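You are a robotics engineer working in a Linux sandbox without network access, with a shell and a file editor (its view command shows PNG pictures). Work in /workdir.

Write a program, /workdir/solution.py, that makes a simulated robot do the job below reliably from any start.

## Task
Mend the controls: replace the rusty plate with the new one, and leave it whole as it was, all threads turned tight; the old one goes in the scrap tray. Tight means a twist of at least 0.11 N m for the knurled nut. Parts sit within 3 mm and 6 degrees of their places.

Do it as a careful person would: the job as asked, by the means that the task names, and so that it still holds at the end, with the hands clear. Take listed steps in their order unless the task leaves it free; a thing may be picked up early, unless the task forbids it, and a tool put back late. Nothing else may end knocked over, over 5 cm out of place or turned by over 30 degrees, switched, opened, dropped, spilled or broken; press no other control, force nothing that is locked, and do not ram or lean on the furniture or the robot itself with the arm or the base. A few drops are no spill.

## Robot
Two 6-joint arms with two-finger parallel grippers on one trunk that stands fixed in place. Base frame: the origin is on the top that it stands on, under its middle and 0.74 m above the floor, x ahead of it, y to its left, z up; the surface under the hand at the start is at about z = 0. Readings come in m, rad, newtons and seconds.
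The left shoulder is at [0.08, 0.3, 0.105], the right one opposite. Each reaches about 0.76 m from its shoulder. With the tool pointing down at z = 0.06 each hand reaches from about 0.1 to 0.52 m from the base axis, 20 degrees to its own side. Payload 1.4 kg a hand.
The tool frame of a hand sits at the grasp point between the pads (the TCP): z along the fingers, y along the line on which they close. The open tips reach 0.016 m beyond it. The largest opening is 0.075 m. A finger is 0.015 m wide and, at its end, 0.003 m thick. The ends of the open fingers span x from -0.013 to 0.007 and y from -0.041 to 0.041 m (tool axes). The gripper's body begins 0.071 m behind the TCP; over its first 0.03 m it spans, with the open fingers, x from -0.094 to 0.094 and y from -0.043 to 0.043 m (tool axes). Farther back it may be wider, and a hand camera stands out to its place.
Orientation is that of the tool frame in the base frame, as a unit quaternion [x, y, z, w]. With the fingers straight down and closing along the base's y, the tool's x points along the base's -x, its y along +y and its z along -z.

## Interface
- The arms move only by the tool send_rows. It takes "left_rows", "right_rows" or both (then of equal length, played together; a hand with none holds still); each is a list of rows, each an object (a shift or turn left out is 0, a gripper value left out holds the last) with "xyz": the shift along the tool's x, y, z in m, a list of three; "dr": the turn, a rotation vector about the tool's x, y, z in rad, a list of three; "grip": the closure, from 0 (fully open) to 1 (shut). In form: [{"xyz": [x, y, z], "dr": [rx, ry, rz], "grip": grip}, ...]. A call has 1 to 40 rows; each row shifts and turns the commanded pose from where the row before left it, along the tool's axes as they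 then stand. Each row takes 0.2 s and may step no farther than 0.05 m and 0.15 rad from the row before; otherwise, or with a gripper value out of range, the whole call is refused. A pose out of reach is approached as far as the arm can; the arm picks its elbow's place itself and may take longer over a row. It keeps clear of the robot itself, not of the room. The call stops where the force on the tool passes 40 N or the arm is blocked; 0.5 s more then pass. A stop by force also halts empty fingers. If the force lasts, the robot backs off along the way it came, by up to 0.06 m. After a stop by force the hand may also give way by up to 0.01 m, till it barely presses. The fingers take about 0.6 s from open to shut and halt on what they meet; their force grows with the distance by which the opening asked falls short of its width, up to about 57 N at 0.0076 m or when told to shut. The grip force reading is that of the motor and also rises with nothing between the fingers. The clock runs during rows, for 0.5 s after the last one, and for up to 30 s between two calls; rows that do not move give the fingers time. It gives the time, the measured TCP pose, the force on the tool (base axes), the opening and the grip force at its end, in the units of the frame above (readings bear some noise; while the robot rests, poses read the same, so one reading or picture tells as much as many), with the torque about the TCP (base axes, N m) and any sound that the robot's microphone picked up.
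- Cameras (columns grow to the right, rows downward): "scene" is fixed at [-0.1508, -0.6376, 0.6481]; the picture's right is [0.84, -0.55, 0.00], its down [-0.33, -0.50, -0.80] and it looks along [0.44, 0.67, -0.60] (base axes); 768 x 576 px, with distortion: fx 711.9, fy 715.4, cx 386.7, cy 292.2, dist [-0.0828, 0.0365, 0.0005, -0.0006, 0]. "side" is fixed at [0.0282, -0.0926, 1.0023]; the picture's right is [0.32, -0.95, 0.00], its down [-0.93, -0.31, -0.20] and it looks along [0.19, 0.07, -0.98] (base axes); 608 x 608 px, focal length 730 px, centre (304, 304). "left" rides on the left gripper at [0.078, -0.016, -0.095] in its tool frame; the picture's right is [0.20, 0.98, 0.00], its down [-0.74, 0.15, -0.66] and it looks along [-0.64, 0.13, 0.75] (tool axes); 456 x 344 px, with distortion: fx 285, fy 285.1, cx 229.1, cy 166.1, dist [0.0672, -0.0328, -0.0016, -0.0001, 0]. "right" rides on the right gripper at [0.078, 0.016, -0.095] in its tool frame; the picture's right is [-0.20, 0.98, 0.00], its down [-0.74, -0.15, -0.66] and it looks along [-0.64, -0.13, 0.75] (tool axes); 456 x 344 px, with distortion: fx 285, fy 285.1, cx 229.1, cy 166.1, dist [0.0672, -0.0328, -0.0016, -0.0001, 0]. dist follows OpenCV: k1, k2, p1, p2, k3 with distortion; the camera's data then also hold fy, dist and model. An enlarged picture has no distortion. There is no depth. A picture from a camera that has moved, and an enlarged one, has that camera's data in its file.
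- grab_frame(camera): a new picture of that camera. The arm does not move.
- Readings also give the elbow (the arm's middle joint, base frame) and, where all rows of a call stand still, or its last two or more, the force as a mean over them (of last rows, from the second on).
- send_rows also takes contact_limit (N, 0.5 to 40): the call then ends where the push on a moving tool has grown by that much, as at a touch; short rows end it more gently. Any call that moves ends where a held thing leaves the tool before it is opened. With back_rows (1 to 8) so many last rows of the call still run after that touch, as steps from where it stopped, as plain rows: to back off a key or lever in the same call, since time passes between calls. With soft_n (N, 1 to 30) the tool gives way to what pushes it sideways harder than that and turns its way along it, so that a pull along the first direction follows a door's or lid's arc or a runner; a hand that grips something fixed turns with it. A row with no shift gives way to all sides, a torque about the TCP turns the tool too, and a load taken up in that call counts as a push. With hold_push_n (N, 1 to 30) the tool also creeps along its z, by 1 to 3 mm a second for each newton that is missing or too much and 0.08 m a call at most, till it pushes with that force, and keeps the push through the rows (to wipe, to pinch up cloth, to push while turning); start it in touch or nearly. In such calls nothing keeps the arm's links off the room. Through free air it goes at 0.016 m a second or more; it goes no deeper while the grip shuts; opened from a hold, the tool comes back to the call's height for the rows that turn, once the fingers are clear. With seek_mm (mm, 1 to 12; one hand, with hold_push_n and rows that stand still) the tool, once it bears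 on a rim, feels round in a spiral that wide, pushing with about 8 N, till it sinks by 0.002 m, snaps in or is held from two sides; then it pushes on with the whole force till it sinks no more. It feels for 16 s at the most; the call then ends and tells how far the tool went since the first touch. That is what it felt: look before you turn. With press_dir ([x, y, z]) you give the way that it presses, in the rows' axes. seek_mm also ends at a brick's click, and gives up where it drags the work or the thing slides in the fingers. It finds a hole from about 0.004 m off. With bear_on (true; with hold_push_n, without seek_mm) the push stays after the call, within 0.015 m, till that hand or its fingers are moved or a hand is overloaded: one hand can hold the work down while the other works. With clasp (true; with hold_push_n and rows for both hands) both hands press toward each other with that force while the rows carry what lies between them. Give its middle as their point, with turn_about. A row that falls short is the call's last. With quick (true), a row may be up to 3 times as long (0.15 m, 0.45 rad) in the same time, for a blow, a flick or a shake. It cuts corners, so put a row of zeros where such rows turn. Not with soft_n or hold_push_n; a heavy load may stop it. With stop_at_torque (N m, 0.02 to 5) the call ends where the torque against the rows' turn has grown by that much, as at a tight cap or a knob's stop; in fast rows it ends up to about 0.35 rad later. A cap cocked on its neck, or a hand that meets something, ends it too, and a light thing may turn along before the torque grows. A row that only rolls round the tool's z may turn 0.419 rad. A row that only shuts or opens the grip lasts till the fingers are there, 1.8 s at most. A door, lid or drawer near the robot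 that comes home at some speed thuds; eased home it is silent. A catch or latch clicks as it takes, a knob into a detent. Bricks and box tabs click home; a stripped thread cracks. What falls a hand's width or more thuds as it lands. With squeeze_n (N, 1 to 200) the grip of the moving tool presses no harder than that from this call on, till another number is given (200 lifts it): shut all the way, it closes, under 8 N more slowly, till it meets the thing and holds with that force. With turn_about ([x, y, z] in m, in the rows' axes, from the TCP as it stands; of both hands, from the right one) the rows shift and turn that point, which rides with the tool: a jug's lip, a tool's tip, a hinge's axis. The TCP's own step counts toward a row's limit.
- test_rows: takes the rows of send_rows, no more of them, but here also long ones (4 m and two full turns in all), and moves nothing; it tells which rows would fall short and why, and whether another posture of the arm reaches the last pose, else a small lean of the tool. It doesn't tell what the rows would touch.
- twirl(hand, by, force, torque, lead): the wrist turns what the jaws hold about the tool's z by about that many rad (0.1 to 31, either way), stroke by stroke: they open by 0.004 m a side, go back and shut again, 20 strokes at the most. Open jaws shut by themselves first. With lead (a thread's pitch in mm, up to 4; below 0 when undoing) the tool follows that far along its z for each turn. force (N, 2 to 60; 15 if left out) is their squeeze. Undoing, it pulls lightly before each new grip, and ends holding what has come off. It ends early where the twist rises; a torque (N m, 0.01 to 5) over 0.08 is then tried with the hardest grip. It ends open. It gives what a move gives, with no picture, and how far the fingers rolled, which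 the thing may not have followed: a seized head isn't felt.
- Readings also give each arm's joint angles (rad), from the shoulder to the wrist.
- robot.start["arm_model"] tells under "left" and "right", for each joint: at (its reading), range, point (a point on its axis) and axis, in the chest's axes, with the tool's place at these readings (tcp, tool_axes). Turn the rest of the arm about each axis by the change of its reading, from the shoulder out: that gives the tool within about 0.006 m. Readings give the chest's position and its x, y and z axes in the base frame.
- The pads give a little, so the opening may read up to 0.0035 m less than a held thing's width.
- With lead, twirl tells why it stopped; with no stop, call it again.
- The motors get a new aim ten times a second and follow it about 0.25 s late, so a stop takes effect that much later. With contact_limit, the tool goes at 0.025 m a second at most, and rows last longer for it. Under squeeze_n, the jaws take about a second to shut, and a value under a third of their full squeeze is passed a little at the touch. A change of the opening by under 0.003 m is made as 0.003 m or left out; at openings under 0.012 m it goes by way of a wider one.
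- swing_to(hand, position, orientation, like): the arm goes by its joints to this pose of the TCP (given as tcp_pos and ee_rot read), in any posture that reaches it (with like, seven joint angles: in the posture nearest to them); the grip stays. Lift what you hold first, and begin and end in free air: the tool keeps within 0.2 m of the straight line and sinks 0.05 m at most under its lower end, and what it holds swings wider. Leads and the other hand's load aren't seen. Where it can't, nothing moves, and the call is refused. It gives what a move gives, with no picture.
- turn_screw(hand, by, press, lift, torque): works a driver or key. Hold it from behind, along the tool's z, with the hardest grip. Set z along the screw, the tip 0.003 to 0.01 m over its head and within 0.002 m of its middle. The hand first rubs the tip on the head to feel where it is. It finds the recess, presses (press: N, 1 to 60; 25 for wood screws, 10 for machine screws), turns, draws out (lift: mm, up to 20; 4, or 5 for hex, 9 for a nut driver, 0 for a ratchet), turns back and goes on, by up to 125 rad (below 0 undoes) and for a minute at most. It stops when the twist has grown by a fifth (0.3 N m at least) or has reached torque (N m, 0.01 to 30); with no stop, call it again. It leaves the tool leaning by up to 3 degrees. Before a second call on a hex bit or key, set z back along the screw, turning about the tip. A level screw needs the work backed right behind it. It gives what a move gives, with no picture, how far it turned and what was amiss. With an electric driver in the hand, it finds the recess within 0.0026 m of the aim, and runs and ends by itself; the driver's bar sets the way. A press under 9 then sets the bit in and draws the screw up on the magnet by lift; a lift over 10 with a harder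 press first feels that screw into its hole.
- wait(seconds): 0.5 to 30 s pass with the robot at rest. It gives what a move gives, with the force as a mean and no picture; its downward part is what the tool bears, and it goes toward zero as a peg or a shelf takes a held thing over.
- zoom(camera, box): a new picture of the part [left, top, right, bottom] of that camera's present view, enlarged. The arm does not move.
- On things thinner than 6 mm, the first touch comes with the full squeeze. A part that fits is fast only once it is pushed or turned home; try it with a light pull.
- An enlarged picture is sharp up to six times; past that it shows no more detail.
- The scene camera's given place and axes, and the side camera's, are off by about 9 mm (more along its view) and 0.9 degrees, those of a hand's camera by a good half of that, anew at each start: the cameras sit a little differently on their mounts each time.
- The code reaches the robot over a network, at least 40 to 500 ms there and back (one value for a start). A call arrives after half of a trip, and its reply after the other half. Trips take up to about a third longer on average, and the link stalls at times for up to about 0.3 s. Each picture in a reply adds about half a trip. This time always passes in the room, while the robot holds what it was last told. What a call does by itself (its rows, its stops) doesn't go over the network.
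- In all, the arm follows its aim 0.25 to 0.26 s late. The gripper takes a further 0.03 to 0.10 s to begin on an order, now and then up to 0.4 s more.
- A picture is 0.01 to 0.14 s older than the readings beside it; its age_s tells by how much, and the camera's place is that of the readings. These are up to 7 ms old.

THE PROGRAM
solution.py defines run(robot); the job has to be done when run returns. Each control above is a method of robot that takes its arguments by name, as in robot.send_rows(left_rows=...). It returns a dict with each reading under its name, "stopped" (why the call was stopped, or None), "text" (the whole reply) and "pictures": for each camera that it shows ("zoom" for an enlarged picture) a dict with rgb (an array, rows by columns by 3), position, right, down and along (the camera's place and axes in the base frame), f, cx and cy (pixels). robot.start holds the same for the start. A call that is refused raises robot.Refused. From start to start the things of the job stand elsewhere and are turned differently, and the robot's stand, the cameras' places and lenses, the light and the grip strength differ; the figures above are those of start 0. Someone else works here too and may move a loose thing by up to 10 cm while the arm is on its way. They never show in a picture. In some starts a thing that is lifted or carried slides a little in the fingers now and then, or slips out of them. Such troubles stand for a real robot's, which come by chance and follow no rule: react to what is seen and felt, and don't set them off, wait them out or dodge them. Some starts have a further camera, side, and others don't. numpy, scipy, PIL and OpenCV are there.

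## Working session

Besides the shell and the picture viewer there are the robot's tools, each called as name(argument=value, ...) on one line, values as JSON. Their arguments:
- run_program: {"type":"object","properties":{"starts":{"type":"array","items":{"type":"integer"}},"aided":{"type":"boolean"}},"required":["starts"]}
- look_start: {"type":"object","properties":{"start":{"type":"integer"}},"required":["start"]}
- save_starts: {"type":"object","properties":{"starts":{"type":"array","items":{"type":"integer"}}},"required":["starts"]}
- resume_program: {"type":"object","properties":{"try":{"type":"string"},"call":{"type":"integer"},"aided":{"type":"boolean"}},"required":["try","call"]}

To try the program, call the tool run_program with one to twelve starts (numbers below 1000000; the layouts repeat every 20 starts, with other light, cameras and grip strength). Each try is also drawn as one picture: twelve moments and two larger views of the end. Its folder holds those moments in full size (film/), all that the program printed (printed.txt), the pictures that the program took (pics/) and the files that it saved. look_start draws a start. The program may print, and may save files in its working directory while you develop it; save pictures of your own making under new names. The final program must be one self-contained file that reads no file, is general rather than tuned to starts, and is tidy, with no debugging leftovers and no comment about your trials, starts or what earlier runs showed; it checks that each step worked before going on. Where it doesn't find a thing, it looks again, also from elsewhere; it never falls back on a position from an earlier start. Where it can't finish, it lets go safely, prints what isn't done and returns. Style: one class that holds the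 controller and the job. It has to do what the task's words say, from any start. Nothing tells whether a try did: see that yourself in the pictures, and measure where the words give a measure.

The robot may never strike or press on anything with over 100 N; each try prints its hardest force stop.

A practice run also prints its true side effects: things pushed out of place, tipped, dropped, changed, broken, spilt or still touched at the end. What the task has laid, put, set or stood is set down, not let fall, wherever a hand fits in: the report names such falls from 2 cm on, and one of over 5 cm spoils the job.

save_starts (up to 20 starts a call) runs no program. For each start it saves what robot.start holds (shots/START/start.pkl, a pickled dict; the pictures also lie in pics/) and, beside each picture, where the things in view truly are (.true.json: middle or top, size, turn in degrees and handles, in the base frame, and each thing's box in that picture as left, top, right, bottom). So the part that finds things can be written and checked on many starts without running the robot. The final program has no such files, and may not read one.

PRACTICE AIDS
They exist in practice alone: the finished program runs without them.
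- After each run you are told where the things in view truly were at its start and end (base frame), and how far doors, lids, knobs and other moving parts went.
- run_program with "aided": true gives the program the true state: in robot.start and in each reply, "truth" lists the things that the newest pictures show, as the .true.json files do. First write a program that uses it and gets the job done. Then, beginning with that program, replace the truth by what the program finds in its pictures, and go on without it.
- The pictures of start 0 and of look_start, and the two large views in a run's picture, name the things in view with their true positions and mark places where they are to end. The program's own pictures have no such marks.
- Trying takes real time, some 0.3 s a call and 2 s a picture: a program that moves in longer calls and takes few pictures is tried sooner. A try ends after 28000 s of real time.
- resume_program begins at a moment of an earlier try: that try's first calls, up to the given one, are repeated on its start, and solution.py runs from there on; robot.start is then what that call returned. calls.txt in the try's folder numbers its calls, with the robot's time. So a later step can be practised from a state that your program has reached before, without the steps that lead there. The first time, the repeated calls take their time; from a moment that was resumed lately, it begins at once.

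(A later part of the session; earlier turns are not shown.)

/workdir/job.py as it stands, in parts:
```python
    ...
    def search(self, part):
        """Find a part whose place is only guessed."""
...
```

run_program(starts=[20,21,22,23,24,25,26,27,28,29,30,31])

```text
start 20: the program ran to its end; ended at 1167 s after 641 calls; force stops 0; side effects: none; picture: runs/030_start20/film.png
truly, at the start (base frame, m): new plate middle [0.272, 0.197, 0.02], turned -127.0 degrees; knurled nut middle [0.232, 0.028, 0.047], turned -90.0 degrees; dome knob middle [0.232, 0.028, 0.062], turned -90.0 degrees; knurled nut middle [0.232, -0.02, 0.047], turned -90.0 degrees; dome knob middle [0.232, -0.02, 0.062], turned -90.0 degrees; knurled nut middle [0.232, -0.068, 0.047], turned -90.0 degrees; dome knob middle [0.232, -0.068, 0.062], turned -90.0 degrees; rusty plate middle [0.232, -0.02, 0.043], turned -90.0 degrees; scrap tray top [0.274, -0.266, 0.004], turned -75.0 degrees; scrap tray middle [0.274, -0.266, 0.014], turned -75.0 degrees; control parts board middle [0.233, 0.225, 0.01], turned -127.0 degrees; control leaflet middle [0.535, -0.07, 0.133], turned -85.0 degrees; yellow patch lead middle [0.353, -0.566, 0.003]; blue patch lead middle [0.271, -0.566, 0.003]; control jig middle [0.232, -0.02, 0.032], turned -90.0 degrees; red patch lead middle [0.189, -0.567, 0.003]
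truly, at the end (base frame, m): new plate middle [0.233, -0.02, 0.043], turned -93.0 degrees; knurled nut middle [0.235, 0.028, 0.047], turned -125.0 degrees; dome knob middle [0.235, 0.028, 0.062], turned -90.0 degrees; knurled nut middle [0.233, -0.02, 0.047], turned -111.0 degrees; dome knob middle [0.233, -0.02, 0.062], turned -89.0 degrees; knurled nut middle [0.231, -0.068, 0.047], turned -76.0 degrees; dome knob middle [0.231, -0.068, 0.062], turned -90.0 degrees; rusty plate middle [0.272, -0.267, 0.005], turned 105.0 degrees; scrap tray top [0.274, -0.266, 0.004], turned -75.0 degrees; scrap tray middle [0.274, -0.266, 0.014], turned -75.0 degrees; control parts board middle [0.233, 0.225, 0.01], turned -127.0 degrees; blue patch lead middle [0.271, -0.566, 0.003]; red patch lead middle [0.189, -0.567, 0.003]; yellow patch lead middle [0.353, -0.566, 0.003]; blue plug middle [0.291, -0.65, 0.006], turned 87.0 degrees; red plug middle [0.169, -0.65, 0.006], turned 90.0 degrees
truly, parts that move: shipping box right lid wing turns from 90 (shut) to 0 (open) degrees: 0 at the start, 0 to 0 on the way, 0 at the end
257 AGAIN scrap 0

start 21: the program ran to its end; ended at 1032 s after 603 calls; force stops 0; side effects: none; picture: runs/030_start21/film.png
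truly, at the start (base frame, m): new plate middle [0.286, 0.306, 0.02], turned -99.0 degrees; knurled nut middle [0.232, 0.128, 0.047], turned -90.0 degrees; dome knob middle [0.232, 0.128, 0.062], turned -90.0 degrees; knurled nut middle [0.232, 0.08, 0.047], turned -90.0 degrees; dome knob middle [0.232, 0.08, 0.062], turned -90.0 degrees; knurled nut middle [0.232, 0.032, 0.047], turned -90.0 degrees; dome knob middle [0.232, 0.032, 0.062], turned -90.0 degrees; rusty plate middle [0.232, 0.08, 0.043], turned -90.0 degrees; scrap tray top [0.209, -0.197, 0.004], turned -64.0 degrees; control parts board middle [0.239, 0.313, 0.01], turned -99.0 degrees; yellow patch lead middle [0.353, -0.466, 0.003]; scrap tray middle [0.209, -0.197, 0.014], turned -64.0 degrees; blue patch lead middle [0.271, -0.466, 0.003]; control jig middle [0.232, 0.08, 0.032], turned -90.0 degrees; yellow plug middle [0.373, -0.55, 0.006], turned 65.0 degrees; control leaflet middle [0.491, 0.083, 0.133], turned -82.0 degrees
truly, at the end (base frame, m): new plate middle [0.231, 0.08, 0.043], turned -90.0 degrees; knurled nut middle [0.232, 0.129, 0.047], turned -71.0 degrees; dome knob middle [0.232, 0.129, 0.062], turned -90.0 degrees; knurled nut middle [0.232, 0.081, 0.047], turned -30.0 degrees; dome knob middle [0.232, 0.081, 0.062], turned -112.0 degrees; knurled nut middle [0.232, 0.033, 0.047], turned -107.0 degrees; dome knob middle [0.232, 0.033, 0.062], turned -90.0 degrees; rusty plate middle [0.206, -0.188, 0.005], turned -65.0 degrees; scrap tray top [0.208, -0.198, 0.004], turned -64.0 degrees; control parts board middle [0.239, 0.313, 0.01], turned -99.0 degrees; red patch lead middle [0.189, -0.467, 0.003]; blue patch lead middle [0.271, -0.466, 0.003]; scrap tray middle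 [0.208, -0.198, 0.014], turned -64.0 degrees; yellow patch lead middle [0.353, -0.466, 0.003]; red plug middle [0.209, -0.55, 0.006], turned 86.0 degrees; blue plug middle [0.251, -0.55, 0.006], turned 125.0 degrees
249 AGAIN scrap 0

start 22: the program ran to its end; ended at 1262 s after 661 calls; force stops 0; side effects: none; picture: runs/030_start22/film.png
truly, at the start (base frame, m): new plate middle [0.291, 0.33, 0.02], turned -102.0 degrees; knurled nut middle [0.282, 0.128, 0.047], turned -90.0 degrees; dome knob middle [0.282, 0.128, 0.062], turned -90.0 degrees; knurled nut middle [0.282, 0.08, 0.047], turned -90.0 degrees; dome knob middle [0.282, 0.08, 0.062], turned -90.0 degrees; knurled nut middle [0.282, 0.032, 0.047], turned -90.0 degrees; dome knob middle [0.282, 0.032, 0.062], turned -90.0 degrees; rusty plate middle [0.282, 0.08, 0.043], turned -90.0 degrees; scrap tray top [0.297, -0.166, 0.004], turned -91.0 degrees; control parts board middle [0.244, 0.34, 0.01], turned -102.0 degrees; scrap tray middle [0.297, -0.166, 0.014], turned -91.0 degrees; yellow patch lead middle [0.403, -0.466, 0.003]; blue patch lead middle [0.321, -0.466, 0.003]; control jig middle [0.282, 0.08, 0.032], turned -90.0 degrees; control leaflet middle [0.584, 0.077, 0.133], turned -91.0 degrees
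truly, at the end (base frame, m): new plate middle [0.281, 0.081, 0.043], turned -90.0 degrees; knurled nut middle [0.282, 0.129, 0.047], turned -23.0 degrees; dome knob middle [0.282, 0.129, 0.062], turned -88.0 degrees; knurled nut middle [0.282, 0.081, 0.047], turned -62.0 degrees; dome knob middle [0.282, 0.081, 0.062], turned -95.0 degrees; knurled nut middle [0.281, 0.033, 0.047], turned -97.0 degrees; dome knob middle [0.281, 0.033, 0.062], turned -112.0 degrees; rusty plate middle [0.298, -0.167, 0.005], turned -91.0 degrees; scrap tray top [0.297, -0.166, 0.004], turned -91.0 degrees; control parts board middle [0.244, 0.34, 0.01], turned -102.0 degrees; red patch lead middle [0.239, -0.467, 0.003]; blue patch lead middle [0.321, -0.466, 0.003]; red plug middle [0.219, -0.55, 0.006], turned 90.0 degrees; red plug middle [0.259, -0.55, 0.006], turned 86.0 degrees; scrap tray middle [0.297, -0.166, 0.014], turned -91.0 degrees; blue plug middle [0.301, -0.55, 0.006], turned 125.0 degrees
247 TROUBLE slipped
247 AGAIN scrap 0
270 AGAIN scrap 1
592 AGAIN fit_knob 0

start 23: the program ran to its end; ended at 1046 s after 639 calls; force stops 0; side effects: none; picture: runs/030_start23/film.png
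truly, at the start (base frame, m): new plate middle [0.339, 0.36, 0.02], turned -83.0 degrees; knurled nut middle [0.282, 0.178, 0.047], turned -90.0 degrees; dome knob middle [0.282, 0.178, 0.062], turned -90.0 degrees; knurled nut middle [0.282, 0.13, 0.047], turned -90.0 degrees; dome knob middle [0.282, 0.13, 0.062], turned -90.0 degrees; knurled nut middle [0.282, 0.082, 0.047], turned -90.0 degrees; dome knob middle [0.282, 0.082, 0.062], turned -90.0 degrees; rusty plate middle [0.282, 0.13, 0.043], turned -90.0 degrees; scrap tray top [0.235, -0.137, 0.004], turned -102.0 degrees; yellow patch lead middle [0.403, -0.416, 0.003]; control parts board middle [0.292, 0.354, 0.01], turned -83.0 degrees; blue patch lead middle [0.321, -0.416, 0.003]; control leaflet middle [0.59, 0.183, 0.133], turned -100.0 degrees; control jig middle [0.282, 0.13, 0.032], turned -90.0 degrees; red patch lead middle [0.239, -0.417, 0.003]; yellow plug middle [0.383, -0.5, 0.006], turned 96.0 degrees
truly, at the end (base frame, m): new plate middle [0.282, 0.131, 0.043], turned -91.0 degrees; knurled nut middle [0.282, 0.179, 0.047], turned -96.0 degrees; dome knob middle [0.282, 0.179, 0.062], turned -90.0 degrees; knurled nut middle [0.282, 0.131, 0.047], turned -76.0 degrees; dome knob middle [0.282, 0.131, 0.062], turned -90.0 degrees; knurled nut middle [0.282, 0.083, 0.047], turned -49.0 degrees; dome knob middle [0.282, 0.083, 0.062], turned -110.0 degrees; rusty plate middle [0.235, -0.141, 0.005], turned -102.0 degrees; scrap tray top [0.235, -0.137, 0.004], turned -102.0 degrees; control parts board middle [0.292, 0.354, 0.01], turned -83.0 degrees; red patch lead middle [0.239, -0.417, 0.003]; blue patch lead middle [0.321, -0.416, 0.003]; red plug middle [0.259, -0.5,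 0.006], turned 86.0 degrees; blue plug middle [0.301, -0.5, 0.006], turned 125.0 degrees; red plug middle [0.219, -0.5, 0.006], turned 90.0 degrees; yellow patch lead middle [0.403, -0.416, 0.003]
258 AGAIN scrap 0

start 24: the program ran to its end; ended at 1017 s after 626 calls; force stops 0; side effects: none; picture: runs/030_start24/film.png
truly, at the start (base frame, m): new plate middle [0.263, 0.229, 0.02], turned -87.0 degrees; knurled nut middle [0.232, 0.028, 0.047], turned -90.0 degrees; dome knob middle [0.232, 0.028, 0.062], turned -90.0 degrees; knurled nut middle [0.232, -0.02, 0.047], turned -90.0 degrees; dome knob middle [0.232, -0.02, 0.062], turned -90.0 degrees; knurled nut middle [0.232, -0.068, 0.047], turned -90.0 degrees; dome knob middle [0.232, -0.068, 0.062], turned -90.0 degrees; rusty plate middle [0.232, -0.02, 0.043], turned -90.0 degrees; scrap tray top [0.244, -0.26, 0.004], turned -97.0 degrees; scrap tray middle [0.244, -0.26, 0.014], turned -97.0 degrees; control parts board middle [0.215, 0.226, 0.01], turned -87.0 degrees; control leaflet middle [0.486, 0.023, 0.133], turned -103.0 degrees; yellow patch lead middle [0.353, -0.566, 0.003]; blue patch lead middle [0.271, -0.566, 0.003]; control jig middle [0.232, -0.02, 0.032], turned -90.0 degrees; yellow plug middle [0.373, -0.65, 0.006], turned 65.0 degrees
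truly, at the end (base frame, m): new plate middle [0.233, -0.02, 0.043], turned -92.0 degrees; knurled nut middle [0.233, 0.028, 0.047], turned -122.0 degrees; dome knob middle [0.233, 0.028, 0.062], turned -91.0 degrees; knurled nut middle [0.233, -0.02, 0.047], turned -128.0 degrees; dome knob middle [0.233, -0.02, 0.062], turned -90.0 degrees; knurled nut middle [0.232, -0.068, 0.047], turned -72.0 degrees; dome knob middle [0.232, -0.068, 0.062], turned -89.0 degrees; rusty plate middle [0.243, -0.261, 0.005], turned -97.0 degrees; scrap tray top [0.244, -0.26, 0.004], turned -97.0 degrees; scrap tray middle [0.244, -0.26, 0.014], turned -97.0 degrees; control parts board middle [0.215, 0.226, 0.01], turned -87.0 degrees; red patch lead middle [0.189, -0.567, 0.003]; blue patch lead middle [0.271, -0.566, 0.003]; yellow patch lead middle [0.353, -0.566, 0.003]; carton middle [0.197, 0.61, 0.009], turned 0.0 degrees; blue plug middle [0.291, -0.65, 0.006], turned 87.0 degrees
truly, parts that move: shipping box right back ear turns from 90 (shut) to 0 (open) degrees: 0 at the start, 0 to 0 on the way, 0 at the end
261 AGAIN scrap 0

start 25: the program ran to its end; ended at 255 s after 217 calls; force stops 0; side effects: none; picture: runs/030_start25/film.png
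truly, at the start (base frame, m): new plate middle [0.337, 0.251, 0.02], turned -108.0 degrees; knurled nut middle [0.282, 0.078, 0.047], turned -90.0 degrees; dome knob middle [0.282, 0.078, 0.062], turned -90.0 degrees; knurled nut middle [0.282, 0.03, 0.047], turned -90.0 degrees; dome knob middle [0.282, 0.03, 0.062], turned -90.0 degrees; knurled nut middle [0.282, -0.018, 0.047], turned -90.0 degrees; dome knob middle [0.282, -0.018, 0.062], turned -90.0 degrees; rusty plate middle [0.282, 0.03, 0.043], turned -90.0 degrees; scrap tray top [0.255, -0.243, 0.004], turned -75.0 degrees; control parts board middle [0.291, 0.265, 0.01], turned -108.0 degrees; scrap tray middle [0.255, -0.243, 0.014], turned -75.0 degrees; yellow patch lead middle [0.403, -0.516, 0.003]; blue patch lead middle [0.321, -0.516, 0.003]; red patch lead middle [0.239, -0.517, 0.003]; control jig middle [0.282, 0.03, 0.032], turned -90.0 degrees; yellow plug middle [0.383, -0.6, 0.006], turned 96.0 degrees
truly, at the end (base frame, m): new plate middle [0.337, 0.251, 0.02], turned -108.0 degrees; dome knob middle [0.361, 0.08, 0.009], turned -123.0 degrees; knurled nut middle [0.282, 0.03, 0.047], turned -90.0 degrees; dome knob middle [0.36, 0.032, 0.009], turned -103.0 degrees; knurled nut middle [0.348, 0.093, 0.003], turned -81.0 degrees; dome knob middle [0.177, 0.098, 0.009], turned -69.0 degrees; rusty plate middle [0.282, 0.03, 0.043], turned -90.0 degrees; scrap tray top [0.255, -0.243, 0.004], turned -75.0 degrees; control parts board middle [0.291, 0.265, 0.01], turned -108.0 degrees; scrap tray middle [0.255, -0.243, 0.014], turned -75.0 degrees; red patch lead middle [0.239, -0.517, 0.003]; blue patch lead middle [0.321, -0.516, 0.003]; yellow patch lead middle [0.403, -0.516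, 0.003]; red plug middle [0.219, -0.6, 0.006], turned 90.0 degrees; red plug middle [0.259, -0.6, 0.006], turned 86.0 degrees; blue plug middle [0.301, -0.6, 0.006], turned 125.0 degrees
truly, parts that move: shipping box right side turns from 90 (shut) to 0 (open) degrees: 0 at the start, 0 to 0 on the way, 0 at the end; shipping box right back ear turns from 90 (shut) to 0 (open) degrees: 0 at the start, 0 to 0 on the way, 0 at the end
Stopped: there is no free place for a nut. Not done: take the nuts off; put the rusty plate in the tray; put the new plate on; screw the nuts on; make sure that all nuts are tight; push the knobs on.

start 26: the program ran to its end; ended at 1128 s after 600 calls; force stops 0; side effects: none; picture: runs/030_start26/film.png
truly, at the start (base frame, m): new plate middle [0.249, 0.334, 0.02], turned -91.0 degrees; knurled nut middle [0.232, 0.128, 0.047], turned -90.0 degrees; dome knob middle [0.232, 0.128, 0.062], turned -90.0 degrees; knurled nut middle [0.232, 0.08, 0.047], turned -90.0 degrees; dome knob middle [0.232, 0.08, 0.062], turned -90.0 degrees; knurled nut middle [0.232, 0.032, 0.047], turned -90.0 degrees; dome knob middle [0.232, 0.032, 0.062], turned -90.0 degrees; rusty plate middle [0.232, 0.08, 0.043], turned -90.0 degrees; scrap tray top [0.183, -0.208, 0.004], turned -95.0 degrees; control parts board middle [0.201, 0.335, 0.01], turned -91.0 degrees; yellow patch lead middle [0.353, -0.466, 0.003]; blue patch lead middle [0.271, -0.466, 0.003]; control jig middle [0.232, 0.08, 0.032], turned -90.0 degrees; scrap tray middle [0.183, -0.208, 0.014], turned -95.0 degrees; yellow plug middle [0.373, -0.55, 0.006], turned 65.0 degrees; red patch lead middle [0.189, -0.467, 0.003]
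truly, at the end (base frame, m): new plate middle [0.232, 0.081, 0.043], turned -91.0 degrees; dome knob middle [0.233, 0.129, 0.062], turned -90.0 degrees; knurled nut middle [0.232, 0.081, 0.047], turned -45.0 degrees; dome knob middle [0.232, 0.081, 0.062], turned -90.0 degrees; knurled nut middle [0.232, 0.033, 0.047], turned -29.0 degrees; dome knob middle [0.232, 0.033, 0.062], turned -90.0 degrees; rusty plate middle [0.184, -0.199, 0.005], turned -94.0 degrees; scrap tray top [0.183, -0.208, 0.004], turned -95.0 degrees; control parts board middle [0.201, 0.335, 0.01], turned -91.0 degrees; blue patch lead middle [0.271, -0.466, 0.003]; red patch lead middle [0.189, -0.467, 0.003]; yellow patch lead middle [0.353, -0.466, 0.003]; blue plug middle [0.251, -0.55, 0.006], turned 125.0 degrees; blue plug middle [0.291, -0.55, 0.006], turned 87.0 degrees; red plug middle [0.209, -0.55, 0.006], turned 86.0 degrees; yellow plug middle [0.333, -0.55, 0.006], turned 96.0 degrees
244 AGAIN scrap 0

start 27: the program ran to its end; ended at 1162 s after 705 calls; force stops 0; side effects: none; picture: runs/030_start27/film.png
truly, at the start (base frame, m): new plate middle [0.306, 0.212, 0.02], turned -72.0 degrees; knurled nut middle [0.282, -0.022, 0.047], turned -90.0 degrees; dome knob middle [0.282, -0.022, 0.062], turned -90.0 degrees; knurled nut middle [0.282, -0.07, 0.047], turned -90.0 degrees; dome knob middle [0.282, -0.07, 0.062], turned -90.0 degrees; knurled nut middle [0.282, -0.118, 0.047], turned -90.0 degrees; dome knob middle [0.282, -0.118, 0.062], turned -90.0 degrees; rusty plate middle [0.282, -0.07, 0.043], turned -90.0 degrees; scrap tray top [0.281, -0.309, 0.004], turned -104.0 degrees; scrap tray middle [0.281, -0.309, 0.014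], turned -104.0 degrees; control parts board middle [0.26, 0.197, 0.01], turned -72.0 degrees; control jig middle [0.282, -0.07, 0.032], turned -90.0 degrees; carton middle [0.247, 0.56, 0.009], turned 0.0 degrees; control leaflet middle [0.586, -0.031, 0.133], turned -103.0 degrees; yellow patch lead middle [0.403, -0.616, 0.003]; blue patch lead middle [0.321, -0.616, 0.003]
truly, at the end (base frame, m): new plate middle [0.283, -0.07, 0.043], turned -92.0 degrees; knurled nut middle [0.284, -0.022, 0.047], turned -81.0 degrees; dome knob middle [0.284, -0.022, 0.062], turned -91.0 degrees; knurled nut middle [0.283, -0.07, 0.047], turned -84.0 degrees; dome knob middle [0.283, -0.07, 0.062], turned -66.0 degrees; knurled nut middle [0.282, -0.118, 0.047], turned -65.0 degrees; dome knob middle [0.282, -0.118, 0.062], turned -91.0 degrees; rusty plate middle [0.28, -0.309, 0.005], turned -104.0 degrees; scrap tray top [0.281, -0.309, 0.004], turned -104.0 degrees; scrap tray middle [0.281, -0.309, 0.014], turned -104.0 degrees; control parts board middle [0.26, 0.197, 0.01], turned -72.0 degrees; carton middle [0.247, 0.56, 0.009], turned 0.0 degrees; carton middle [0.117, 0.56, 0.011], turned 0.0 degrees; red patch lead middle [0.239, -0.617, 0.003]; blue patch lead middle [0.321, -0.616, 0.003]; yellow patch lead middle [0.403, -0.616, 0.003]
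truly, parts that move: shipping box right side turns from 90 (shut) to 0 (open) degrees: 0 at the start, 0 to 0 on the way, 0 at the end; shipping box right lid wing turns from 90 (shut) to 0 (open) degrees: 0 at the start, 0 to 0 on the way, 0 at the end
250 AGAIN scrap 0
565 AGAIN retighten 0

start 28: the program ran to its end; ended at 1073 s after 666 calls; force stops 0; side effects: none; picture: runs/030_start28/film.png
truly, at the start (base frame, m): new plate middle [0.291, 0.404, 0.02], turned -59.0 degrees; knurled nut middle [0.282, 0.178, 0.047], turned -90.0 degrees; dome knob middle [0.282, 0.178, 0.062], turned -90.0 degrees; knurled nut middle [0.282, 0.13, 0.047], turned -90.0 degrees; dome knob middle [0.282, 0.13, 0.062], turned -90.0 degrees; knurled nut middle [0.282, 0.082, 0.047], turned -90.0 degrees; dome knob middle [0.282, 0.082, 0.062], turned -90.0 degrees; rusty plate middle [0.282, 0.13, 0.043], turned -90.0 degrees; scrap tray top [0.272, -0.128, 0.004], turned -76.0 degrees; yellow patch lead middle [0.403, -0.416, 0.003]; blue patch lead middle [0.321, -0.416, 0.003]; control leaflet middle [0.549, 0.162, 0.133], turned -81.0 degrees; control parts board middle [0.25, 0.38, 0.01], turned -59.0 degrees; control jig middle [0.282, 0.13, 0.032], turned -90.0 degrees; red patch lead middle [0.239, -0.417, 0.003]; yellow plug middle [0.383, -0.5, 0.006], turned 96.0 degrees
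truly, at the end (base frame, m): new plate middle [0.283, 0.131, 0.043], turned -92.0 degrees; knurled nut middle [0.284, 0.179, 0.047], turned -110.0 degrees; dome knob middle [0.284, 0.179, 0.062], turned -113.0 degrees; knurled nut middle [0.283, 0.131, 0.047], turned -100.0 degrees; dome knob middle [0.283, 0.131, 0.062], turned -90.0 degrees; knurled nut middle [0.282, 0.083, 0.047], turned -103.0 degrees; dome knob middle [0.282, 0.083, 0.062], turned -112.0 degrees; rusty plate middle [0.272, -0.133, 0.005], turned -76.0 degrees; scrap tray top [0.272, -0.128, 0.004], turned -76.0 degrees; control parts board middle [0.25, 0.38, 0.01], turned -59.0 degrees; red patch lead middle [0.239, -0.417, 0.003]; blue patch lead middle [0.321, -0.416, 0.003]; red plug middle [0.259, -0.5, 0.006], turned 86.0 degrees; blue plug middle [0.301, -0.5, 0.006], turned 125.0 degrees; red plug middle [0.219, -0.5, 0.006], turned 90.0 degrees; blue plug middle [0.341, -0.5, 0.006], turned 87.0 degrees
243 AGAIN scrap 0
522 AGAIN retighten 0

start 29: the program ran to its end; ended at 1048 s after 625 calls; force stops 0; side effects: none; picture: runs/030_start29/film.png
truly, at the start (base frame, m): new plate middle [0.335, 0.293, 0.02], turned -103.0 degrees; knurled nut middle [0.282, 0.078, 0.047], turned -90.0 degrees; dome knob middle [0.282, 0.078, 0.062], turned -90.0 degrees; knurled nut middle [0.282, 0.03, 0.047], turned -90.0 degrees; dome knob middle [0.282, 0.03, 0.062], turned -90.0 degrees; knurled nut middle [0.282, -0.018, 0.047], turned -90.0 degrees; dome knob middle [0.282, -0.018, 0.062], turned -90.0 degrees; rusty plate middle [0.282, 0.03, 0.043], turned -90.0 degrees; scrap tray top [0.253, -0.263, 0.004], turned -88.0 degrees; control parts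 board middle [0.288, 0.303, 0.01], turned -103.0 degrees; scrap tray middle [0.253, -0.263, 0.014], turned -88.0 degrees; yellow patch lead middle [0.403, -0.516, 0.003]; blue patch lead middle [0.321, -0.516, 0.003]; control leaflet middle [0.556, 0.062, 0.133], turned -97.0 degrees; red patch lead middle [0.239, -0.517, 0.003]; control jig middle [0.282, 0.03, 0.032], turned -90.0 degrees
truly, at the end (base frame, m): new plate middle [0.283, 0.03, 0.043], turned -92.0 degrees; knurled nut middle [0.283, 0.078, 0.047], turned -138.0 degrees; dome knob middle [0.283, 0.078, 0.062], turned -91.0 degrees; knurled nut middle [0.283, 0.03, 0.047], turned -99.0 degrees; dome knob middle [0.283, 0.03, 0.062], turned -90.0 degrees; knurled nut middle [0.282, -0.018, 0.047], turned -126.0 degrees; dome knob middle [0.282, -0.018, 0.062], turned -90.0 degrees; rusty plate middle [0.257, -0.263, 0.005], turned -88.0 degrees; scrap tray top [0.26, -0.264, 0.004], turned -88.0 degrees; control parts board middle [0.288, 0.303, 0.01], turned -103.0 degrees; scrap tray middle [0.26, -0.264, 0.014], turned -88.0 degrees; red patch lead middle [0.239, -0.517, 0.003]; blue patch lead middle [0.321, -0.516, 0.003]; yellow patch lead middle [0.403, -0.516, 0.003]; red plug middle [0.259, -0.6, 0.006], turned 86.0 degrees; blue plug middle [0.301, -0.6, 0.006], turned 125.0 degrees
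truly, parts that move: shipping box right back ear turns from 90 (shut) to 0 (open) degrees: 0 at the start, 0 to 0 on the way, 0 at the end
245 TROUBLE slipped
245 AGAIN scrap 0
270 AGAIN scrap 1

start 30: the program ran to its end; ended at 335 s after 234 calls; force stops 0; side effects: none; picture: runs/030_start30/film.png
truly, at the start (base frame, m): new plate middle [0.283, 0.343, 0.02], turned -110.0 degrees; knurled nut middle [0.232, 0.178, 0.047], turned -90.0 degrees; dome knob middle [0.232, 0.178, 0.062], turned -90.0 degrees; knurled nut middle [0.232, 0.13, 0.047], turned -90.0 degrees; dome knob middle [0.232, 0.13, 0.062], turned -90.0 degrees; knurled nut middle [0.232, 0.082, 0.047], turned -90.0 degrees; dome knob middle [0.232, 0.082, 0.062], turned -90.0 degrees; rusty plate middle [0.232, 0.13, 0.043], turned -90.0 degrees; scrap tray top [0.193, -0.142, 0.004], turned -93.0 degrees; control leaflet middle [0.5, 0.184, 0.133], turned -86.0 degrees; yellow patch lead middle [0.353, -0.416, 0.003]; blue patch lead middle [0.271, -0.416, 0.003]; control parts board middle [0.238, 0.359, 0.01], turned -110.0 degrees; control jig middle [0.232, 0.13, 0.032], turned -90.0 degrees; red patch lead middle [0.189, -0.417, 0.003]; scrap tray middle [0.193, -0.142, 0.014], turned -93.0 degrees
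truly, at the end (base frame, m): new plate middle [0.283, 0.343, 0.02], turned -110.0 degrees; knurled nut middle [0.336, 0.035, 0.003], turned -39.0 degrees; dome knob middle [0.31, 0.179, 0.009], turned -125.0 degrees; knurled nut middle [0.232, 0.13, 0.047], turned -90.0 degrees; dome knob middle [0.311, 0.129, 0.009], turned -124.0 degrees; knurled nut middle [0.232, 0.082, 0.047], turned -90.0 degrees; dome knob middle [0.311, 0.082, 0.009], turned -101.0 degrees; rusty plate middle [0.232, 0.13, 0.043], turned -90.0 degrees; scrap tray top [0.193, -0.142, 0.004], turned -93.0 degrees; control parts board middle [0.238, 0.359, 0.01], turned -110.0 degrees; blue patch lead middle [0.271, -0.416, 0.003]; red patch lead middle [0.189, -0.417, 0.003]; yellow patch lead middle [0.353, -0.416, 0.003]; blue plug middle [0.251, -0.5, 0.006], turned 125.0 degrees; red plug middle [0.209, -0.5, 0.006], turned 86.0 degrees; blue plug middle [0.291, -0.5, 0.006], turned 87.0 degrees
Stopped: there is no free place for a nut. Not done: take the nuts off; put the rusty plate in the tray; put the new plate on; screw the nuts on; make sure that all nuts are tight; push the knobs on.

start 31: the program ran to its end; ended at 1200 s after 764 calls; force stops 0; side effects: none; picture: runs/030_start31/film.png
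truly, at the start (base frame, m): new plate middle [0.297, 0.24, 0.02], turned -91.0 degrees; knurled nut middle [0.282, 0.078, 0.047], turned -90.0 degrees; dome knob middle [0.282, 0.078, 0.062], turned -90.0 degrees; knurled nut middle [0.282, 0.03, 0.047], turned -90.0 degrees; dome knob middle [0.282, 0.03, 0.062], turned -90.0 degrees; knurled nut middle [0.282, -0.018, 0.047], turned -90.0 degrees; dome knob middle [0.282, -0.018, 0.062], turned -90.0 degrees; rusty plate middle [0.282, 0.03, 0.043], turned -90.0 degrees; scrap tray top [0.325, -0.196, 0.004], turned -87.0 degrees; scrap tray middle [0.325, -0.196, 0.014], turned -87.0 degrees; control parts board middle [0.249, 0.241, 0.01], turned -91.0 degrees; yellow patch lead middle [0.403, -0.516, 0.003]; control leaflet middle [0.532, 0.083, 0.133], turned -101.0 degrees; blue patch lead middle [0.321, -0.516, 0.003]; red patch lead middle [0.239, -0.517, 0.003]; control jig middle [0.282, 0.03, 0.032], turned -90.0 degrees
truly, at the end (base frame, m): new plate middle [0.282, 0.03, 0.043], turned -91.0 degrees; knurled nut middle [0.282, 0.078, 0.047], turned -76.0 degrees; dome knob middle [0.282, 0.078, 0.062], turned -112.0 degrees; knurled nut middle [0.282, 0.03, 0.047], turned -109.0 degrees; dome knob middle [0.282, 0.03, 0.062], turned -90.0 degrees; knurled nut middle [0.282, -0.018, 0.047], turned -104.0 degrees; dome knob middle [0.282, -0.018, 0.062], turned -86.0 degrees; rusty plate middle [0.325, -0.187, 0.005], turned -87.0 degrees; scrap tray top [0.325, -0.196, 0.004], turned -87.0 degrees; control parts board middle [0.249, 0.241, 0.01], turned -91.0 degrees; red patch lead middle [0.239, -0.517, 0.003]; blue patch lead middle [0.321, -0.516, 0.003]; scrap tray middle [0.325, -0.196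, 0.014], turned -87.0 degrees; yellow patch lead middle [0.403, -0.516, 0.003]; blue plug middle [0.301, -0.6, 0.006], turned 125.0 degrees; blue plug middle [0.341, -0.6, 0.006], turned 87.0 degrees
truly, parts that move: shipping box right side turns from 90 (shut) to 0 (open) degrees: 0 at the start, 0 to 0 on the way, 0 at the end; shipping box right lid wing turns from 90 (shut) to 0 (open) degrees: 0 at the start, 0 to 0 on the way, 0 at the end
259 AGAIN scrap 0
369 AGAIN fit_nut 0
381 AGAIN fit_nut 1
577 AGAIN retighten 0
```

```bash
cd /workdir; for s in 25 30; do echo == $s; grep -n "bare\|STEP\|setting" runs/030_start$s/log.txt | sed 's/ R t.*tcp/ R/; s/ L t.*tcp/ L/; s/lean.*//' | cut -c1-100 | sed -n '1,200p' | awk 'NR<=34'; done
```

```text
== 25
4:[13] STEP take_off knob0 L [-23.4  12.7 134.8] 
8:[35] bare: shown 1.00 odd 0.000 light 0.12 L [76.9 49.3 95.5] 
9:[39] setting down L [77.9 47.6 16.8] 
11:[42] STEP take_off knob1 L [77.4 48.5 40. ] 
15:[54] bare: shown 1.00 odd 0.000 light -0.09 L [77.   0.9 96.1] 
16:[58] setting down L [77.7  0.6 17.5] 
18:[61] STEP take_off knob2 L [76.2  0.6 40.2] 
26:[82] bare: shown 1.00 odd 0.996 light 0.02 R [ 77.4 -47.4  95.8] 
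27:[84] bare: shown 1.00 odd 0.943 light 0.07 R [ 79.2 -72.7  92.6] 
28:[86] bare: shown 1.00 odd 0.903 light 0.06 R [ 78.1 -95.4  92.8] 
29:[88] bare: shown 1.00 odd 0.998 light -0.00 R [107.2 -46.4  96.8] 
30:[90] bare: shown 1.00 odd 0.958 light 0.07 R [104.3 -69.5  92.9] 
31:[92] bare: shown 1.00 odd 0.819 light 0.09 R [103.7 -93.7  94.1] 
32:[94] bare: shown 1.00 odd 0.070 light -0.00 R [-77.4 -48.6  93.1] 
33:[96] bare: shown 1.00 odd 0.328 light -0.16 R [-78.1 -25.3  94.7] 
34:[98] bare: shown 1.00 odd 0.069 light 0.00 R [-79.9 -70.9  94. ] 
35:[100] bare: shown 1.00 odd 0.170 light 0.06 R [-78.9 -94.5  94.2] 
36:[102] bare: shown 1.00 odd 0.295 light -0.09 R [-77.5  -0.2  95.8] 
37:[104] bare: shown 1.00 odd 0.272 light -0.14 R [-77.9  22.8  95.1] 
38:[106] bare: shown 1.00 odd 0.109 light -0.10 R [-77.1  46.7  96.7] 
39:[108] bare: shown 1.00 odd 0.042 light -0.06 R [-77.1  71.   98. ] 
40:[110] bare: shown 1.00 odd 0.034 light -0.09 R [-77.6  93.6  97.2] 
41:[112] bare: shown 1.00 odd 0.029 light 0.01 R [-105.3  -46.5   94.4] 
42:[114] bare: shown 1.00 odd 0.057 light -0.01 R [-103.8  -24.7   95.5] 
43:[116] bare: shown 1.00 odd 0.109 light 0.01 R [-104.6  -70.5   94.2] 
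44:[118] bare: shown 1.00 odd 0.198 light 0.04 R [-105.5  -94.6   94.4] 
45:[120] bare: shown 1.00 odd 0.055 light 0.02 R [-103.9   -2.5   95.1] 
46:[122] bare: shown 1.00 odd 0.130 light -0.10 R [-104.1   22.7   96. ] 
47:[124] bare: shown 1.00 odd 0.055 light -0.14 R [-103.6   47.4   96. ] 
48:[126] bare: shown 1.00 odd 0.008 light -0.07 R [-103.9   70.7   96. ] 
49:[131] setting down R [-105.1   73.4   20. ] 
51:[134] STEP take_off nut2 R [-104.7   68.6   36.6] 
78:[176] bare: shown 1.00 odd 0.179 light -0.05 R [-79.  -48.5  97.3] 
79:[178] bare: shown 1.00 odd 0.215 light -0.04 R [-79.5 -27.2  98.4] 
== 30
4:[13] STEP take_off knob0 L [-26.7   4.7 133.7] 
8:[35] bare: shown 1.00 odd 0.000 light 0.02 L [75.3 47.5 95.5] 
9:[38] setting down L [78.5 48.7 19. ] 
11:[41] STEP take_off knob1 L [76.3 50.4 45.3] 
15:[56] bare: shown 1.00 odd 0.000 light 0.02 L [77.4  0.6 95.3] 
16:[59] setting down L [79.9 -0.7 18.8] 
18:[62] STEP take_off knob2 L [77.3  1.5 45.3] 
22:[75] bare: shown 1.00 odd 0.000 light 0.03 L [ 76.3 -47.8  96.8] 
23:[78] setting down L [ 79.  -47.3  16.7] 
25:[81] STEP take_off nut0 L [ 78.4 -45.9  42.6] 
50:[119] bare: shown 1.00 odd 0.000 light -0.05 L [-77.4  48.9  96.8] 
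51:[122] setting down L [-78.9  47.8  32.4] 
52:[125] bare: shown 1.00 odd 0.000 light -0.12 L [-79.4  27.4 111.4] 
53:[128] setting down L [-76.7  23.8  32.6] 
54:[131] bare: shown 1.00 odd 0.000 light 0.01 L [-76.3  70.5 111.9] 
55:[134] setting down L [-77.8  72.7  31.6] 
56:[137] bare: shown 1.00 odd 0.000 light -0.13 L [-79.4   3.5 112. ] 
57:[140] setting down L [-78.4   0.3  31.8] 
58:[143] bare: shown 1.00 odd 0.000 light -0.09 L [-77.6 -21.  110.9] 
59:[146] setting down L [-78.1 -23.4  33.7] 
60:[149] bare: shown 1.00 odd 0.000 light -0.09 L [-79.4 -44.5 111.2] 
61:[152] setting down L [-77.6 -49.5  32.8] 
62:[155] bare: shown 1.00 odd 0.000 light -0.18 L [-79.6 -67.4 110.5] 
63:[158] setting down L [-77.5 -72.   32.8] 
64:[161] bare: shown 1.00 odd 0.000 light -0.12 L [-76.5 -92.7 111.6] 
65:[164] setting down L [-78.  -96.1  34.3] 
66:[167] bare: shown 1.00 odd 0.000 light -0.15 L [-104.1   47.2  112.6] 
67:[170] setting down L [-103.6   48.1   31.1] 
68:[173] bare: shown 1.00 odd 0.000 light -0.09 L [-106.    26.3  111. ] 
69:[176] setting down L [-104.3   24.3   31.5] 
70:[179] bare: shown 1.00 odd 0.000 light -0.14 L [-105.1    3.3  111.7] 
71:[182] setting down L [-104.1   -0.4   31.7] 
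72:[185] bare: shown 1.00 odd 0.000 light -0.09 L [-105.5  -20.8  111.5] 
73:[188] setting down L [-103.9  -24.7   32.5] 
```

```bash
cd /workdir && for d in runs/030_start*; do echo -n "${d#runs/030_}: "; grep "tightened\|STEP fit_nut\|STEP retigh\|AGAIN retigh" $d/log.txt | python3 -c "
import sys,re
o=''
for l in sys.stdin:
    if 'tightened' in l: v=[float(x) for x in re.search(r'tightened \[([^\]]*)\]',l).group(1).split()];o+=' %.0f'%(100*sum(v)/3)
    else: o+=' |'+l.split()[2][:5]+l.split()[3][-1]
print(o)"; done; ls runs | grep -E "^02[0-5]" | tr '\n' ' '
```

```text
start20:  |fit_n0 17 22 |fit_n1 24 25 |fit_n2 26 22 |retigl 26 15 24 24 25 21
start21:  |fit_n0 35 31 |fit_n1 34 27 |fit_n2 20 28 |retigl 22 28 26 28 26 24
start22:  |fit_n0 31 21 |fit_n1 22 27 |fit_n2 25 27 |retigl 21 23 27 23 24 23
start23:  |fit_n0 24 22 |fit_n1 25 23 |fit_n2 26 27 |retigl 22 24 24 25 26 23
start24:  |fit_n0 20 23 |fit_n1 25 30 |fit_n2 17 27 |retigl 29 20 28 27 24 29
start25: 
start26:  |fit_n0 27 29 |fit_n1 2 27 26 |fit_n2 30 27 |retigl 24 28 27 29 24 26
start27:  |fit_n0 25 18 |fit_n1 12 10 8 11 9 12 10 9 8 10 27 29 |fit_n2 26 20 |retigl 14 21 18 27 23 18 |retig0 18 19 26 29 22 20
start28:  |fit_n0 -3 30 31 |fit_n1 24 27 |fit_n2 26 25 |retigl 27 29 26 23 14 21 |retig0 33 26 26 25 25 29
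start29:  |fit_n0 5 25 23 |fit_n1 28 30 |fit_n2 17 24 |retigl 29 29 30 24 32 38
start30: 
start31:  |fit_n0 14 24 |fit_n1 24 20 |fit_n2 25 25 |retigl 22 20 17 13 23 27 |retig0 20 27 22 27 19 23
020_start5 021_start5 022_start0 022_start1 023_start10 023_start11 023_start12 023_start13 023_start14 023_start2 023_start3 023_start4 023_start6 023_start7 023_start8 023_start9 024_start7 024_start8 025_start12 
```

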